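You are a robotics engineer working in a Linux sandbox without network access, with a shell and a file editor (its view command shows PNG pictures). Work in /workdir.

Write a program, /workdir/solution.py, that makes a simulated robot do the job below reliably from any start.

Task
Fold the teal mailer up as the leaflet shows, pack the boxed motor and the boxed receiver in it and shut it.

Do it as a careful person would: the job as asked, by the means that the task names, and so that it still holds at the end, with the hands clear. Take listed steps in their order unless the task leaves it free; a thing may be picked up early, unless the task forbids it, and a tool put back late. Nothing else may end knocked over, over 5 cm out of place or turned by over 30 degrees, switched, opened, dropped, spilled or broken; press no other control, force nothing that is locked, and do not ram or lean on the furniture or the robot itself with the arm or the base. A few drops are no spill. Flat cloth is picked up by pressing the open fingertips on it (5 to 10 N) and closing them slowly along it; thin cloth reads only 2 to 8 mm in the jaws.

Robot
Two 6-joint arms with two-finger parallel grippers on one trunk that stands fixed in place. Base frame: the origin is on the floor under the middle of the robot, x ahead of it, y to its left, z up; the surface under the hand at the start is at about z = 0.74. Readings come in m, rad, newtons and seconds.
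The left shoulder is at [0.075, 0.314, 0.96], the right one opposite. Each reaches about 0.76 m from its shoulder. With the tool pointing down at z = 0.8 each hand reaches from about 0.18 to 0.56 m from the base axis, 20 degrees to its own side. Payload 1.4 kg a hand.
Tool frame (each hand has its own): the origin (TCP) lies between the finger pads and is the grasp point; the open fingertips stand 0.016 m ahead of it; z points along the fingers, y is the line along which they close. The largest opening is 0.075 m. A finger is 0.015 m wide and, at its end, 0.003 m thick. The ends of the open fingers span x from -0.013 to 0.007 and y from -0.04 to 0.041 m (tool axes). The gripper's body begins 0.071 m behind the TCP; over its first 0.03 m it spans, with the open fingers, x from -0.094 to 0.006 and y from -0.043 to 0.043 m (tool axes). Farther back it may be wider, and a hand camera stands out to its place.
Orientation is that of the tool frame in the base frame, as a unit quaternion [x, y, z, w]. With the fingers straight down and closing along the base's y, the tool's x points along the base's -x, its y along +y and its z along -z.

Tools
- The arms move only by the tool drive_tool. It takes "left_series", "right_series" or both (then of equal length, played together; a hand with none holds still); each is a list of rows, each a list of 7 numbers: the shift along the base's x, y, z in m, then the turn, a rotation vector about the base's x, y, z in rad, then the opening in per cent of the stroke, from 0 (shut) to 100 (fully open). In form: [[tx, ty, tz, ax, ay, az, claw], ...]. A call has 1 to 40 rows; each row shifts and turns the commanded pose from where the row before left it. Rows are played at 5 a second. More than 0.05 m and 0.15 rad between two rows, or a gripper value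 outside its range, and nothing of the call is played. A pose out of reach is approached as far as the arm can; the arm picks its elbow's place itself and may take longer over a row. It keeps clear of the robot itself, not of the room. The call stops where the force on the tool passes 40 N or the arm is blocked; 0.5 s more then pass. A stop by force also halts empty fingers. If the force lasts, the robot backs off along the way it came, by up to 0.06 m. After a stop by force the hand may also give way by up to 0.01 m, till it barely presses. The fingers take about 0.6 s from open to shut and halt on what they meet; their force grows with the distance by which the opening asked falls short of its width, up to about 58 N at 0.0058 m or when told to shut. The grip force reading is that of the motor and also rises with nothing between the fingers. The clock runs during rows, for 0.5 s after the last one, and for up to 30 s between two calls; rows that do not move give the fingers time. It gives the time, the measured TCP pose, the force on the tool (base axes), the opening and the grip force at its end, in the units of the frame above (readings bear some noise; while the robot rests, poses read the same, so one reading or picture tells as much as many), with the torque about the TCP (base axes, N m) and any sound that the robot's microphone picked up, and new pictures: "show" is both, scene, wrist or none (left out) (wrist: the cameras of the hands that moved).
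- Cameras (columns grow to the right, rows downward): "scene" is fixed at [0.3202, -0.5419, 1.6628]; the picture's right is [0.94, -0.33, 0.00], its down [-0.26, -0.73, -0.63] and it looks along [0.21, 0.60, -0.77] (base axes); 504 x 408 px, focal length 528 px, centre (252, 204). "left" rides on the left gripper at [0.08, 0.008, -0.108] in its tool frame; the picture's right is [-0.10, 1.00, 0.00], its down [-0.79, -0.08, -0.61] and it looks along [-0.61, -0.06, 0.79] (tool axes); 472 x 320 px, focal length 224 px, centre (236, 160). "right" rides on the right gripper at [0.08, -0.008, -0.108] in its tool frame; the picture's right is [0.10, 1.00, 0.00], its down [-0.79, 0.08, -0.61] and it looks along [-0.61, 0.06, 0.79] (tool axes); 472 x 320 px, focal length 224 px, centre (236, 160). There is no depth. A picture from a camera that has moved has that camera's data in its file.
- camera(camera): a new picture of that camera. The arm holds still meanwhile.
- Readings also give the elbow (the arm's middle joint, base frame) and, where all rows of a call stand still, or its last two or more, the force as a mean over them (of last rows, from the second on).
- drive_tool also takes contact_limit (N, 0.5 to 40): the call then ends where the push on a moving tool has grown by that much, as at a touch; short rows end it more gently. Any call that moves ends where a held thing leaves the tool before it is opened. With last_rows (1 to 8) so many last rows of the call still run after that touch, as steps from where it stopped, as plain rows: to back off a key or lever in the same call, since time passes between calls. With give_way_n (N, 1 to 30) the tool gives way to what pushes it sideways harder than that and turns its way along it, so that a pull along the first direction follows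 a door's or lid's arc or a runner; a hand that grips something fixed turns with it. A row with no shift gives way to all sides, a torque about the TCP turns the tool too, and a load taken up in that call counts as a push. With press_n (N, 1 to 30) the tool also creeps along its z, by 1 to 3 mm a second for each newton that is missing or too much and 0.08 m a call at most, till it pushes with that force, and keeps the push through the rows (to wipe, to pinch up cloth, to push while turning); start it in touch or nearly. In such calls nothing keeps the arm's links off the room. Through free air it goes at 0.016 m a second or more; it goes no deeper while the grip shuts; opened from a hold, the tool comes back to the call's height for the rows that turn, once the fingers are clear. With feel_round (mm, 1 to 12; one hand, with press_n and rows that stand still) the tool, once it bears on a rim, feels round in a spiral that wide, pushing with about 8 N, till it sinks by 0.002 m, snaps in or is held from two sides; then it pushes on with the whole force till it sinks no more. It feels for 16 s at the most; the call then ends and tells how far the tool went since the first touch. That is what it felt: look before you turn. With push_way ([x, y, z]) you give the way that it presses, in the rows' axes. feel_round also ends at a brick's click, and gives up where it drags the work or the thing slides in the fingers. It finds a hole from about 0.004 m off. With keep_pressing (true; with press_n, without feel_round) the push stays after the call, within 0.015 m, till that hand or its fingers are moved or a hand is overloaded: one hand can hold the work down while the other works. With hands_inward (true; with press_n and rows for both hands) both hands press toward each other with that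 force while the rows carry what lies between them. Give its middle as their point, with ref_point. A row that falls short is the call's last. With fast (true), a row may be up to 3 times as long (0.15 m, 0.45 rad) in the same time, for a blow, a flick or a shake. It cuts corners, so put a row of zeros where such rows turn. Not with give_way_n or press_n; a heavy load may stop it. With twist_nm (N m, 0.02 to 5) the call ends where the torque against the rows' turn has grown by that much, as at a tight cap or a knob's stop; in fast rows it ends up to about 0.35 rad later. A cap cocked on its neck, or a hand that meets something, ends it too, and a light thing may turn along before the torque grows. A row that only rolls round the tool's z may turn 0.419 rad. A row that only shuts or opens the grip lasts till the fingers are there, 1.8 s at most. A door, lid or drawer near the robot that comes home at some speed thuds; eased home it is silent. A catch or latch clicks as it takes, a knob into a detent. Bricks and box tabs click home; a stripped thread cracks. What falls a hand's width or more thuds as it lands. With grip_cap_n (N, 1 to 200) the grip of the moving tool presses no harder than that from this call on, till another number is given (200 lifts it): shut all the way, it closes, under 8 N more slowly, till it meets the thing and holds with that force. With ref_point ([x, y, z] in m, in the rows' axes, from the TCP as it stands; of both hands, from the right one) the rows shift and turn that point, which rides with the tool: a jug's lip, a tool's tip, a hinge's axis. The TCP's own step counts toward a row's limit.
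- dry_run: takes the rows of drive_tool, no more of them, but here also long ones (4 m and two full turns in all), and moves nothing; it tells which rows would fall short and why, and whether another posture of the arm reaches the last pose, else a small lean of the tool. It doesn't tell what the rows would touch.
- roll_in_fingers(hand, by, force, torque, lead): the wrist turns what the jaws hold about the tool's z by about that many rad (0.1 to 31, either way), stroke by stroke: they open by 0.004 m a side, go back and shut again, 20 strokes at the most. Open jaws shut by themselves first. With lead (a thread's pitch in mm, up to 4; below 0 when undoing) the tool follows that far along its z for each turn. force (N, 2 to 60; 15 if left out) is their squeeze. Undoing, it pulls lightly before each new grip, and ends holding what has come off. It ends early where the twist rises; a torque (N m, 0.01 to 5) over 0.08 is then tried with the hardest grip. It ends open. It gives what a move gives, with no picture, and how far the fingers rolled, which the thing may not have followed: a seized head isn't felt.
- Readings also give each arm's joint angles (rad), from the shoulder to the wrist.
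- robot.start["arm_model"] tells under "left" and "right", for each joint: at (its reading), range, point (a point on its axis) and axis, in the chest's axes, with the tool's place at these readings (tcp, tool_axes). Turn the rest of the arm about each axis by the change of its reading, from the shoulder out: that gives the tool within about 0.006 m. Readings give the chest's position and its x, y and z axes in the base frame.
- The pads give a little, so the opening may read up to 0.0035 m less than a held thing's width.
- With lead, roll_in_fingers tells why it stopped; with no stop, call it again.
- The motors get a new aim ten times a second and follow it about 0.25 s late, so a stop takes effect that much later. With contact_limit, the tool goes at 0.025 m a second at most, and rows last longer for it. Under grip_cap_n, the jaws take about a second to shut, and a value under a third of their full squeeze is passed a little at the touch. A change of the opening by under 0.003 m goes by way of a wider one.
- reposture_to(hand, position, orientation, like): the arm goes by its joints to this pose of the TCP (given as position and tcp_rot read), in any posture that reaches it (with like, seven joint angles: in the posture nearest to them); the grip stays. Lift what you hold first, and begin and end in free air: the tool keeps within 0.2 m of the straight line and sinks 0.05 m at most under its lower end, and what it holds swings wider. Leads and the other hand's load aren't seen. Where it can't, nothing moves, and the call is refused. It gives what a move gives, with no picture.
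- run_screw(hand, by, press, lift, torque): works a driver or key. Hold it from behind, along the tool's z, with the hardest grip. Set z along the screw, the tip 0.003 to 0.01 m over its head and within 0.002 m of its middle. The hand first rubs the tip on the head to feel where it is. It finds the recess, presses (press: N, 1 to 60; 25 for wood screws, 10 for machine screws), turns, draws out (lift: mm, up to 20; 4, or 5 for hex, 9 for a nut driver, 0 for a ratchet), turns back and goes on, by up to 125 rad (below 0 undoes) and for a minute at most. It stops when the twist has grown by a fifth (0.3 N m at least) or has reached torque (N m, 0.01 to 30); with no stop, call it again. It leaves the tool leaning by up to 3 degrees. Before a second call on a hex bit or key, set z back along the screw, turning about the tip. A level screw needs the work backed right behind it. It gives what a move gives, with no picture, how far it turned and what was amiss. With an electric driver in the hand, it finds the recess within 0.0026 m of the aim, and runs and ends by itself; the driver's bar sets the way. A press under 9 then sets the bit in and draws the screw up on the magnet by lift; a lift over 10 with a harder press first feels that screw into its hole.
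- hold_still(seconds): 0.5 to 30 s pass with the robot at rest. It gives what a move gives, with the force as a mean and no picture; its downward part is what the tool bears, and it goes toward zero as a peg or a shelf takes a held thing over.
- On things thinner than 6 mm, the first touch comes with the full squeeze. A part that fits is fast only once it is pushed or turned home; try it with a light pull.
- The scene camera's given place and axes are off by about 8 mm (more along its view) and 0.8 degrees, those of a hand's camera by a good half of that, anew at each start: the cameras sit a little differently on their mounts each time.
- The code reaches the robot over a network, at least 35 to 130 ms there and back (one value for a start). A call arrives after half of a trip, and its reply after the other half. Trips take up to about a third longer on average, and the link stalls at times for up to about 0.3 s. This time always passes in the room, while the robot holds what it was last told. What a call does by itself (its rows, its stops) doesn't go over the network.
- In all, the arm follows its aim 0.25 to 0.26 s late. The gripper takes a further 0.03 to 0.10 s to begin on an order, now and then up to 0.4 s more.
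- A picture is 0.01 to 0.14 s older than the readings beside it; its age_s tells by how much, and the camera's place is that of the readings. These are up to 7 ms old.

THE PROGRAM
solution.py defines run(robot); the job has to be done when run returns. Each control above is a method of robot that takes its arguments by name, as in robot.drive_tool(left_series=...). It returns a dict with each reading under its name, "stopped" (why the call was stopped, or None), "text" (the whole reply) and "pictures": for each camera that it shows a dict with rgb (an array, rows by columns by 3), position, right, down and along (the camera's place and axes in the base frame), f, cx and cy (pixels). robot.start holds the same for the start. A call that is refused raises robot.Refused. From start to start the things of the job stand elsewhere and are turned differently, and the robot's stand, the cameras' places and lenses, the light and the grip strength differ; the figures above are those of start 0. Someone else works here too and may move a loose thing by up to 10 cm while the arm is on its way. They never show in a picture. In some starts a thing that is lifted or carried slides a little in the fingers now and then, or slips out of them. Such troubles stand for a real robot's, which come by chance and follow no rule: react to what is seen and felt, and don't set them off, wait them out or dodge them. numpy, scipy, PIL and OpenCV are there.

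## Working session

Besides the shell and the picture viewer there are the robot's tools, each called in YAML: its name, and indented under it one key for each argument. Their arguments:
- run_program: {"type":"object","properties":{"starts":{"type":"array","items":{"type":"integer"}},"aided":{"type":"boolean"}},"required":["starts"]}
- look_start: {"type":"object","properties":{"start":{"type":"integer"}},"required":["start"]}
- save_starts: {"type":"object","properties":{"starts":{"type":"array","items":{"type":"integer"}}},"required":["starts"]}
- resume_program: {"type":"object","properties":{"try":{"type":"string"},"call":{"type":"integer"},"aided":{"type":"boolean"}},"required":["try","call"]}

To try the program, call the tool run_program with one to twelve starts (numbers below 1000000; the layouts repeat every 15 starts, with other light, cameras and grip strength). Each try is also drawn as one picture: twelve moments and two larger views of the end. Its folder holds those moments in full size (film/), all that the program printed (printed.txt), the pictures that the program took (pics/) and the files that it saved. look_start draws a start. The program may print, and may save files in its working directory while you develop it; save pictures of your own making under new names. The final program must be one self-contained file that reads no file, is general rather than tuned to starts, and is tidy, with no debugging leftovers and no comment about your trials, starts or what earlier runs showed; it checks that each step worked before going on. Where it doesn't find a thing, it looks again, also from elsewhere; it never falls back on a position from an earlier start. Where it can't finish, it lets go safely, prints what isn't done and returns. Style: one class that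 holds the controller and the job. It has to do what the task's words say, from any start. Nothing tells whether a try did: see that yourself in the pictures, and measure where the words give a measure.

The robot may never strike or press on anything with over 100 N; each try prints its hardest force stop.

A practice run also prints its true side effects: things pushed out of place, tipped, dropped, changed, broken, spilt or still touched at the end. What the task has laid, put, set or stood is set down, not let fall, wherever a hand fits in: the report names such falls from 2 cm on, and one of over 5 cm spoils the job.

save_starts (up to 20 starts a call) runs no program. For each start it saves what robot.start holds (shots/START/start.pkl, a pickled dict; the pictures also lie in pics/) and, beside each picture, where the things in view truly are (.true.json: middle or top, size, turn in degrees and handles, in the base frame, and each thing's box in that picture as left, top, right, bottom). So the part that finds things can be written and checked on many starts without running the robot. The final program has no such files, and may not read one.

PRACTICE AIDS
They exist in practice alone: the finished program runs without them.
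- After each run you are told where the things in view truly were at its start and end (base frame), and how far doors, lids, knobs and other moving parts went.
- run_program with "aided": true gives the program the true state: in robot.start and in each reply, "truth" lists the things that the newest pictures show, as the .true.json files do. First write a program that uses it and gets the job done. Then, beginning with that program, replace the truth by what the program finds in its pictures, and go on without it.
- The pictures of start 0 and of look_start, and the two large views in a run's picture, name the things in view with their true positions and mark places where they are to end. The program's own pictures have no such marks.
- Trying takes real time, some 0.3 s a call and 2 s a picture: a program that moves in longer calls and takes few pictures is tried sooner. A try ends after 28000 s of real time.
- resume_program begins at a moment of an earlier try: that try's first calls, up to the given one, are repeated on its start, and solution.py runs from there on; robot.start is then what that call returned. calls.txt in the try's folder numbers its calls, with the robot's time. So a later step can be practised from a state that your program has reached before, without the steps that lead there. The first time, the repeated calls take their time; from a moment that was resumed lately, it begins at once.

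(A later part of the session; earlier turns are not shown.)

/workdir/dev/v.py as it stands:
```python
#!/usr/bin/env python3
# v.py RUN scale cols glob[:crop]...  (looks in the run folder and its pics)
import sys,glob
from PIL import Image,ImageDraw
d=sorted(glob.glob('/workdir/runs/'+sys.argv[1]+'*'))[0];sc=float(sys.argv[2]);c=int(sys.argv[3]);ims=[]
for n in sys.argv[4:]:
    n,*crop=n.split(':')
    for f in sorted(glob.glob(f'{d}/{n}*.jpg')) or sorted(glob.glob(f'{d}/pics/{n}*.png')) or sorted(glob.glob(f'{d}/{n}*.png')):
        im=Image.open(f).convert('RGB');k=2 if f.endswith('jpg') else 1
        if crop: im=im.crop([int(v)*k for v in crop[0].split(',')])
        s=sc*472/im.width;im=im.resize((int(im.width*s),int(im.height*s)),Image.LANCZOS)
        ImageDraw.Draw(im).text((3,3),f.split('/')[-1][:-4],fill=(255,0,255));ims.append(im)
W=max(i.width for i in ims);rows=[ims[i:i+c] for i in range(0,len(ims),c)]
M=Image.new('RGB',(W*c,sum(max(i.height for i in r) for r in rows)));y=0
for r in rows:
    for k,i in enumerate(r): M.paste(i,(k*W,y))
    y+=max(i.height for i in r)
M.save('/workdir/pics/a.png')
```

View /workdir/pics/a.png

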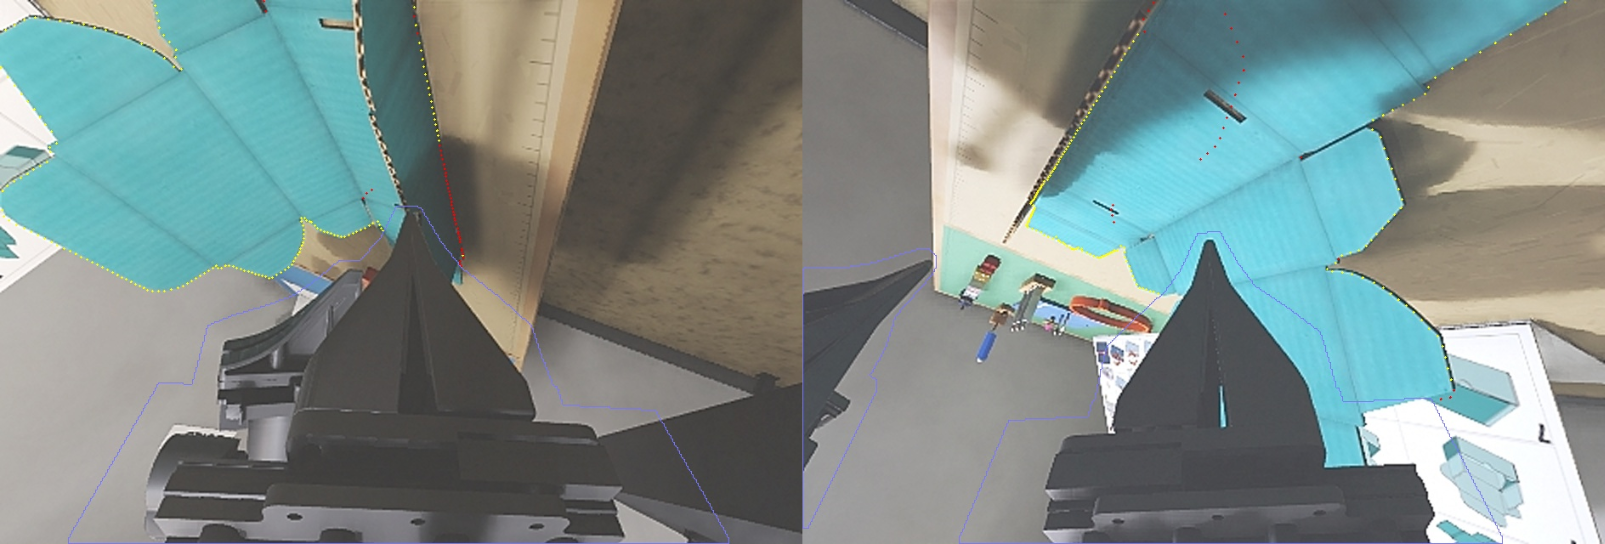

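```bash
cd /workdir/src; cat 7_sides.py 8_lid.py
```

```text
    # ---- Side walls ----

    def strip(self, side):
        """The angles of a side strip's three creases."""
        return [self.angle((name, side)) for name in ('outer', 'top', 'inner')]

    def note_strip(self, side, *degrees):
        for name, value in zip(('outer', 'top', 'inner'), degrees):
            self.note(side, name, value, 8 if name == 'outer' else 4)

    def lift_strip(self, side):
        """Get the fingertips under a side strip while the mailer is tipped, and crease its outer wall."""
        def poker(degrees, force=0, gap=0):
            self.note_strip(side, degrees, force * 3, force * 2)
            return self.against(side, 'inner', (185, -8), attitude(50, 90, 0, -20), force * Z, gap)

        self.slide_mailer(self.target)
        under = self.at(side, (187, -10, 9), attitude(50, 90, 0, -20))
        self.move({side: [self.shifted(side, under, (70, 0, 90)), self.shifted(side, under, (60, 0, 30))]})
        self.move({-side: [self.at(-side, (40, 50, 140), attitude(14, 45, 70))]})
        release = self.tip_up(-side, 28, self.angle('back') - 5)
        self.move({side: [self.shifted(side, under, (30, 0, 3)), under]}, 12)
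        self.move({-side: release + [self.at(-side, (35, 65, 125), attitude(14, 60, 50))]}, 15)
        self.pin(-side, self.angle('back'))
        self.move({side: [poker(degrees, 1.4) for degrees in range(20, 91, 10)]}, 8)
        self.log('raised', self.peek(-side))  #D
        self.move({side: [poker(70, .7), poker(48), poker(40, gap=10)]}, 14)
        self.move({side: [self.shifted(side, poker(40, gap=10), (45, 0, 15))]})
        self.note_strip(side, 41, 1, 1)
        self.look(side, -side, shift=8)
        self.let_go(-side, 110)
        self.inspect()

    def wrap_strip(self, side):
        """Lead the strip over the ears and down into the mailer with one finger."""
        def finger(angles, normal=0, push=(0, 0, 0), gap=0, opening=58):
            self.note_strip(side, *angles)
            opening = min(opening, .7 * sum(angles))
            panel = self.lie(side, 'inner')
            tilt = np.interp(sum(angles), (90, 135, 160, 195, 220, 240), (48, 50, 40, 31, 18, 4))
            axes = attitude(tilt, 90, 0, np.interp(sum(angles), (100, 200), (-20, -32)))
            place = carry(panel, (188, -8, -gap - self.ahead(axes, panel[:3, 2], 1)))
            return self.at(side, place + turn(Y, tilt) @ X * opening / 2, axes, opening, panel[:3, 2] * normal + push)

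        rest = np.minimum(self.strip(side), (89, 75, 35))
        start = finger(rest, gap=5)
        self.move({side: [self.shifted(side, start, (35, 0, np.interp(sum(rest), (50, 170), (-5, 55))))]})
        self.move({side: [start]}, 10)
        for group in [[((60, 3, 2), 1), ((75, 4, 3), 1.3), ((89, 6, 5), 1.6), ((90, 16, 12), 2.6),
                       ((90, 35, 11), 2.2), ((90, 55, 9), 1.8, -.5 * X), ((90, 75, 10), 1.5, -X)],
                      [((89, 92, 18), 1.8, -X), ((88, 92, 40), 2), ((88, 90, 60), 2)]]:
            self.move({side: [finger(np.maximum(angles, rest), *step) for angles, *step in group]}, 5)
            self.log(group[-1][0], self.peek(-side))  #D
        self.move({side: [finger((88, 90, 60), 2, opening=opening) for opening in (50, 42, 36)]}, 5)

    def seat_tab(self, side):
        """Squeeze the folded wall lightly and stroke down it, until its tab clicks into the slot."""
        def jaws(opening, height=24, down=0, outside=87.4):
            place = (outside - max(opening, 12.5) / 2, 2, height)
            return self.at(side, place, attitude(-4, 90, 0, -32), opening, -down * Z)

        self.move({side: [jaws(opening) for opening in (28, 28, 22, 22, 18, 18)]}, 5)
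        for opening, squeeze, down in TAB_STROKES:
            self.move({side: [jaws(18, 29)] * 2 + [jaws(opening, 29)] * 3}, 4, grip_cap_n=squeeze)
            self.move({side: [jaws(opening, 21, .6 * down), jaws(opening, 13, down)]}, 2)
            self.log('stroked', opening, squeeze, down, self.tip(side), self.arms[side].width, self.clicked, self.peek(-side))  #D
            height = max(self.tip(side)[2], 13)
            self.move({side: [jaws(opening, height, 2)] + [jaws(18, height, 2)] * 3}, 4)
            if self.clicked or height > 42:
                break
        self.move({side: [jaws(30, outside=97)] * 3}, 5, grip_cap_n=200)
        self.log('open', self.peek(-side))  #D
        self.move({side: [jaws(30, 90, outside=97)]}, 12)
        self.note_strip(side, *(89, 82, 97) if self.clicked else (54, 48, 64))

    def press_wall(self, side):
        """Press a side wall's top level, so that its tab goes home and its creases take a set."""
        def presser(height, force=0):
            return self.at(side, (77, 0, height + 3), attitude(0, 90, 0, -32), push=-force * Z)

        self.move({side: [presser(85), presser(85), presser(68)]}, 15)
        self.move({side: [presser(61), presser(61, 12)]}, 3)
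        self.log('pressed', self.peek(-side))  #D
        self.wait(8)
        self.move({side: [presser(61), presser(90)]}, 8)
        self.note_strip(side, 89, 87, 92)

    def lean_lid(self, side):
        """Bend the lid back, out of the hands' way."""
        def finger(degrees, force=0, gap=0):
            self.expect('lid', degrees, 6)
            panel = self.lie(side, 'tuck')
            return self.at(side, carry(panel, (42, 213, CARD + 3 + gap)), attitude(48, 45, 40),
                           push=-force * panel[:3, 2])

        rest = self.angle('lid')
        self.move({side: [finger(rest, gap=45), finger(rest, gap=8)]})
        self.move({side: [finger(degrees, 1.3) for degrees in np.linspace(rest - 8, -42, 5)]}, 10)
        self.wait(6)
        self.move({side: [finger(-25, .5), finger(-10), finger(-10, gap=45)]}, 15)
        self.expect('lid', -20, 8)

    def hold_back_wall(self, side):
        """Take the back wall by an ear and press it down, just short of upright, where it clears the side strip."""
        def grip(degrees, opening=0, back=0, down=0):
            self.expect('back', degrees, 3)
            return self.pinch(side, 'back ear', 83, (105, 74), axes, opening, back, push=-down * Z, origin=origin)

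        rest, origin, aim = self.angle('back'), self.mailer(), 88
        self.expect('back', 90, 3)
        axes = self.lie(side, 'back ear', 90)[:3, :3].T @ attitude(-1.5, 90, 0, -50)
        self.move({side: [grip(rest, 30, 90), grip(rest, 30, 45)]})
        self.move({side: [grip(rest, 30), grip(rest, 12), grip(rest, 0), grip(rest, 0)]}, 10)
        self.move({side: [grip(degrees, down=5) for degrees in np.linspace(rest, aim, 5)]}, 6)
        self.note(side, 'back ear', 85, 4)
        for _ in range(3):
            self.move({side: [grip(aim, down=9), grip(aim, down=14)]}, 6)
            if not self.look(-side, shift=6) or 85.5 < self.angle('back') < 89.3:
                break
            aim += np.clip(87.5 - self.angle('back'), -4, 4)

    def clamp(self, side, y=-6):
        """Hold the mailer by the top of a finished side wall."""
        def jaws(height, opening, down=0):
            return self.at(side, (79.7, y - (height - 46) * .25, height), attitude(1.5, 90, 0, -52), opening, -down * Z)

        self.move({side: [jaws(100, 34), jaws(70, 34), jaws(46, 34)]}, 20)
        self.move({side: [jaws(46, 16), jaws(46, 4), jaws(46, 4), jaws(46, 4, 8)]})

    def release(self, side, crease=0, degrees=0):
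        """Let go of a wall, after easing it back about its crease so that it does not snap."""
        arm, origin = self.arms[side], self.mailer()
        held = np.linalg.inv(origin) @ self.true_pose(arm, arm.joints)
        pose = origin @ hinge(X, Y * crease, np.radians(degrees)) @ held
        self.move({side: [SimpleNamespace(pose=pose, opening=arm.opening, push=-down * Z) for down in (3, 1)]}, 3)
        self.move({side: [self.here(side, opening=opening) for opening in (8, 8, 12, 12, 18, 18)]})
        self.move({side: [self.here(side, 40 * Z - 35 * pose[:3, 2])]}, 15)

    def carry_mailer(self, side, target):
        """Slide the held mailer until it lies square at the target."""
        arm, start, end = self.arms[side], self.mailer(), self.square_frame(target)
        held = np.linalg.inv(start) @ self.true_pose(arm, arm.joints)
        self.move({side: [SimpleNamespace(pose=origin @ held, opening=arm.opening, push=-Z)
                          for origin in (start, end)]}, 6)
        self.state[:3] = *target, -np.pi / 2

    def slide_mailer(self, target):
        """Take the mailer by its front wall and slide it to a place, unless it lies about there."""
        swing = wrap(self.state[2] + np.pi / 2, 2 * np.pi)
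        if np.linalg.norm(np.r_[self.state[:2] - target, 150 * swing]) > 26 and self.closing() < 15:
            side = LEFT if 250 * swing + self.state[1] + target[1] > 0 else RIGHT
            self.log('slide mailer', side, target)  #D
            self.stand_by(-side)
            self.hold_front_wall(side, self.angle('front'))
            self.carry_mailer(side, target)
            self.release(side)
            self.inspect()

    # ---- Lid ----

    def fold_wing(self, side):
        """Fold a wing nearly flat and hold it there, until it springs back no farther than square."""
        def poker(degrees, force=0, gap=0):
            self.note(side, 'wing', degrees)
            self.expect('lid', lid + force * 3 * np.cos(np.radians(degrees)), 3)
            return self.against(side, 'wing', (109, 153), attitude(55, 85, 0, -20), force * Z, gap)

        for deeper in (3, 1.5, 5, 9)[:2 + self.tries]:
            start, lid = self.angle(('wing', side)), self.angle('lid')
            behind = poker(start, gap=6)
            self.move({side: [self.shifted(side, behind, (50, -10, 35)), self.shifted(side, behind, (30, 0, 6))]})
            self.move({side: [behind]}, 6)
            self.move({side: [poker(degrees, 1.6, -deeper * degrees / 158)
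                              for degrees in np.linspace(start + 8, 158, 12)]}, 6)
            self.log('wing', deeper, self.peek(side, -side))  #D
            self.wait(10)
            self.move({side: [poker(135, 1), poker(112, .5), poker(92), poker(80, gap=8)]}, 10)
            self.move({side: [self.shifted(side, poker(80, gap=8), (45, -5, 30))]})
            self.note(side, 'wing', 88)
            self.look(side)
            if self.angle(('wing', side)) + self.doubt(('wing', side)) > 88:
                return

    def closing(self):
        """How many degrees forward of upright the lid stands."""
        return self.angle('lid') + self.angle('back') - 90

    def set_lid(self, closing, tuck):
        """Expect the lid this many degrees forward of upright, and the tuck flap at its angle."""
        self.expect('lid', closing + 90 - self.angle('back'), 6)
        self.expect('tuck', tuck, 8)

    def tuck_grip(self, closing, tuck, down=0, opening=0, back=0):
        """A waypoint with the left hand's fingers about the tuck flap."""
        self.set_lid(closing, tuck)
        return self.pinch(LEFT, 'tuck', tuck, (48, 214), attitude(-90, 0, 90, -34), opening, back, push=-down * Z)

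    def take_tuck(self):
        """Pinch the tuck flap from the left. Gives how far forward of upright it then stands."""
        def about(opening, x=48, y=214):
            return self.at(LEFT, carry(self.lie(LEFT, 'tuck'), (x, y, CARD / 2)), attitude(slope, 0, 90, -34), opening)

        slope = np.clip(self.closing() + self.angle('tuck'), 4, 60)
        self.move({LEFT: [about(50, 150, 220), about(50, 95, 225)]})
        self.move({LEFT: [about(opening) for opening in (50, 25, 25, 14, 14, 0, 0, 0)]}, 8)
        self.log('tuck pinched', self.arms[LEFT].width, self.peek(RIGHT, 0))  #D
        self.require(self.arms[LEFT].width > 1.2, 'the fingers missed the tuck flap')
        return slope

    def leave_tuck(self, closing, tuck):
        self.move({LEFT: [self.tuck_grip(closing, tuck, 0, opening) for opening in (0, 12, 30)]}, 6)
        self.move({LEFT: [self.tuck_grip(closing, tuck, 0, 30, 50)]}, 15)

    def crease_tuck(self):
        """Crease the tuck flap by a twist of the hand that pinches it, with the lid leaning back."""
        self.slide_mailer(self.target)
        self.clamp(RIGHT, -19)
        self.look(LEFT)
        closing = self.closing()
        slope, lean = self.take_tuck(), 34 + 6 * self.tries
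        twist = np.linspace((closing, slope - closing, 2), (-lean, lean + 68, 5), 7)
        self.move({LEFT: [self.tuck_grip(*step) for step in twist]}, 6)
        self.log('tuck most', self.peek(RIGHT, 0))  #D
        self.wait(9)
        self.leave_tuck(-26, 61)
        self.release(RIGHT)
        self.inspect()

    def tilt_lid(self):
        """Bring the lid forward by its tuck flap and hold it there, so that it springs back to upright."""
        self.take_tuck()
        self.move({LEFT: [self.tuck_grip(*step) for step in [(-15, 64, 6), (3, 62, 7), (20, 48, 5)]]}, 6)
        self.log('lid most', self.peek(RIGHT, 0))  #D
        self.wait(8)
        self.move({LEFT: [self.tuck_grip(10, 53, 2)]}, 6)
        self.leave_tuck(3, 56)
        self.inspect(14)

    def close_lid(self, side):
        """Take the lid and its tuck flap between two fingertips, lead the flap into the box and press the lid
        down. The other hand stands behind the back wall, so that the mailer cannot slide away."""
        def backstop(gap, force=0):
            return self.against(-side, 'back', (0, 86), attitude(54, 90, 0), force * Z, gap)

        def corner(closing, tuck, tilt, gap, force, forward=0, lift=0):
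            self.set_lid(closing, tuck)
            axes, flap, lid = attitude(tilt, 0, 90, -33), self.lie(side, 'tuck'), self.lie(side, 'lid')
            across, normal = turn(X, tilt) @ Y, lid[:3, 2]
            front = carry(flap, (0, 222 - closing / 25, -self.ahead(axes, flap[:3, 2], 1)))
            span = ((lid[:3, 3] - front) @ normal - self.ahead(axes, normal, 1) - gap) / (across @ normal)
            return self.at(side, front + across * span / 2 + lift * Z, axes, span - 2.5,
                           forward * normal - force * lid[:3, 1])

        def on_lid(closing, tilt, opening, down, forward=0):
            self.set_lid(closing, 80)
            axes, lid = attitude(tilt, 0, 90, -33), self.lie(side, 'lid')
            behind = carry(lid, (0, 154, -self.ahead(axes, lid[:3, 2], 1)))
            return self.at(side, behind - turn(X, tilt) @ Y * (opening / 2 + 1.25), axes, opening, (0, -forward, -down))

        way_in = [self.shifted(-side, backstop(0), shift) for shift in ((130, 10, 70), (70, 35, 45), (0, 22, 0))]
        self.move({-side: way_in})
        self.move({-side: [backstop(2)]}, 4)
        self.look(side, shift=3)
        start, tuck = self.closing(), self.angle('tuck')
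        early = np.clip(start + 15, 12, 48)
        tilt = np.interp(early, (15, 34, 48), (-4, 8, 18))
        above = corner(start, tuck, tilt, 20, 0, lift=12)
        self.move({side: [self.shifted(side, above, (40, 0, 30)), above]}, 25)
        self.move({side: [corner(start, tuck, tilt, 20, .3)]}, 5)
        gather = [corner(early - 3, 78, tilt, 15, 1.3, .4), corner(early, 97, tilt, 8, 2.4, .5),
                  corner(early + 3, 97, tilt, 0, 2.7, .8), corner(max(early + 3, 36), 97, max(tilt, 10), 0, 2.7, 1.3)]
        lead_in = [corner(max(early + 3, 46), 97, 17, 0, 2.7, 1.4), corner(56, 97, 21, 0, 2.7, 1.4),
                   corner(64, 97, 24, 0, 2.7, 1.1), corner(72, 93, 24, 0, 2.7, 1.1)]
        press = [on_lid(75, 17, 58, 5), on_lid(78, 9, 66, 8), on_lid(83, 3, 68, 9)]
        try:
            self.steer({side: gather}, 5, 18, 10, 8.5)
            self.steer({side: lead_in, -side: [backstop(0, 1.3)] * len(lead_in)}, 5, 18, 13, 8.5)
            self.steer({side: press}, 4, 30, (5, 5, 0))
            self.move({side: [on_lid(88, 3, 68, 9, 1), on_lid(92, 3, 68, 8, 1.3)]}, 4)
            self.log('lid down', self.tip(side), self.peek(side))  #D
            self.wait(10)
        except Failed as trouble:
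            print(f'The lid does not go in: {trouble}.')
            self.log('TROUBLE lid', trouble)  #D
            self.set_lid(15, 68)
        self.move({side: [self.here(side, rise * Z, 68) for rise in (0, 25)], -side: way_in[-1:]}, 6)
        self.log('let go', self.peek(side))  #D
        self.move({side: [self.here(side, 90 * Z)]})
        self.move({-side: way_in[1::-1]})
        self.inspect()

    def press_lid(self):
        """Press the lid down near its front edge and hold it there, so that its crease takes a set."""
        def presser(closing, force=0, gap=0):
            self.set_lid(closing, 175 - closing)
            return self.against(RIGHT, 'lid', (0, 166), attitude(0, 0, 90, -25), force * (Z + .18 * Y), gap)

        start = min(self.closing(), 78)
        near = presser(start, gap=12)
        self.move({RIGHT: [self.shifted(RIGHT, near, (20, 0, 50)), near]})
        self.move({RIGHT: [presser(start, 1), presser(92, 6)]}, 3)
        self.log('lid pressed', self.tip(RIGHT), self.peek(LEFT))  #D
        self.wait(15)
        self.move({RIGHT: [presser(90), presser(90, gap=25)]}, 4)
        self.move({RIGHT: [self.here(RIGHT, 70 * Z)]})
        self.inspect()

    def square_up(self):
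        """Squeeze the front and back walls upright; their ears stick in the side walls and keep them so."""
        def pads(front, back, force=0, gap=0):
            self.expect('front', front, 3)
            self.expect('back', back, 3)
            return {RIGHT: self.against(RIGHT, 'front', (-20, -90), attitude(50, 25, 75, -12), force * Z, gap),
                    LEFT: self.against(LEFT, 'back', (17, 94), attitude(50, 90, 0, 5), force * Z, gap)}

        def go(pace, *steps):
            self.move({side: [step[side] for step in steps] for side in HANDS}, pace)

        front, back = (min(self.angle(name), 80) for name in ('front', 'back'))
        near = pads(front, back, gap=12)
        above = {RIGHT: self.shifted(RIGHT, near[RIGHT], (30, 5, 60)),
                 LEFT: self.shifted(LEFT, near[LEFT], (60, 5, 70))}
        go(35, above, near)
        go(3, pads(front, back, gap=4), pads(front, back, .5), pads(92, 92, 6.5))
        self.log('squeezed', self.peek(RIGHT, LEFT))  #D
        self.wait(15)
        go(3, pads(90, 90, 3), pads(90, 90), pads(90, 88, gap=18))
        go(35, above)
        self.set_lid(90, 85)
        self.inspect()
```

```bash
cd /workdir; grep -h "pinched" runs/11[3-6]*/log.txt | awk '{printf "%s ",$3}'; echo; python3 dev/v.py 117_start304 1.5 2 034_left 035_left; ls /tmp/t/rp304; cat dev/bx.py | head -20
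```

```text
2.30 pinched pinched 2.30 pinched pinched 2.70 pinched pinched 2.60 pinched pinched 2.50 pinched pinched 2.40 pinched pinched 2.80 pinched pinched 2.60 pinched pinched 2.50 pinched pinched 2.70 pinched pinched 2.50 pinched pinched 2.50 pinched pinched 2.70 pinched pinched 2.40 pinched pinched 2.80 pinched pinched 2.70 pinched pinched 2.70 pinched pinched 2.50 pinched pinched 2.40 pinched pinched 2.30 pinched pinched 2.60 pinched pinched 2.40 pinched pinched 2.50 pinched pinched 2.60 pinched pinched 2.30 pinched pinched 2.90 pinched pinched 2.80 pinched pinched 2.50 pinched pinched 2.30 pinched pinched 
log.txt
room.png
"box views: from bx import *"
import sys,os,glob,pickle,numpy as np,cv2
from lk import *
def loadb(f):
    vs,name,middle,half,t,score=pickle.load(open(f,'rb'));views=[SimpleNamespace(**v) for v in vs]
    for v in views: v.rgb=v.rgb.astype(np.float32);MJ.tint_view(v)
    return views,name,middle,half,t,score
if __name__=='__main__':
    ims=[]
    for f in sorted(sum((glob.glob(f'/workdir/runs/{g}.pkl') for g in sys.argv[1:]),[])):
        views,name,middle,half,t,score=loadb(f)
        if score>float(os.environ.get('S',.8)): continue
        for v in views:
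            p=j.project(v,np.array(t['centre'])*1e3)
            if not (0<p[0]<v.rgb.shape[1] and 0<p[1]<v.rgb.shape[0]): continue
            c=j.box_colour(v,name);c=np.clip((c-(c.min() if name!='motor' else 0))*(80 if name=='motor' else 35),0,255)
            im=np.hstack([cv2.getRectSubPix(np.uint8(a),(110,110),tuple(p)) for a in (v.rgb[...,::-1].copy(),np.dstack([c,c,np.maximum(c,v.hidden*120)]))])
            im=cv2.resize(im,None,fx=1.5,fy=1.5);cv2.putText(im,f'{f[23:25]} {f.split("box_")[1][:3]} {v.side} {score:.2f}',(3,12),0,.45,(255,0,255));ims.append(im)
    ims+=[0*ims[0]]*(-len(ims)%4)
    cv2.imwrite('/workdir/pics/a.png',np.vstack([np.hstack(ims[i:i+4]) for i in range(0,min(len(ims),28),4)]))
```

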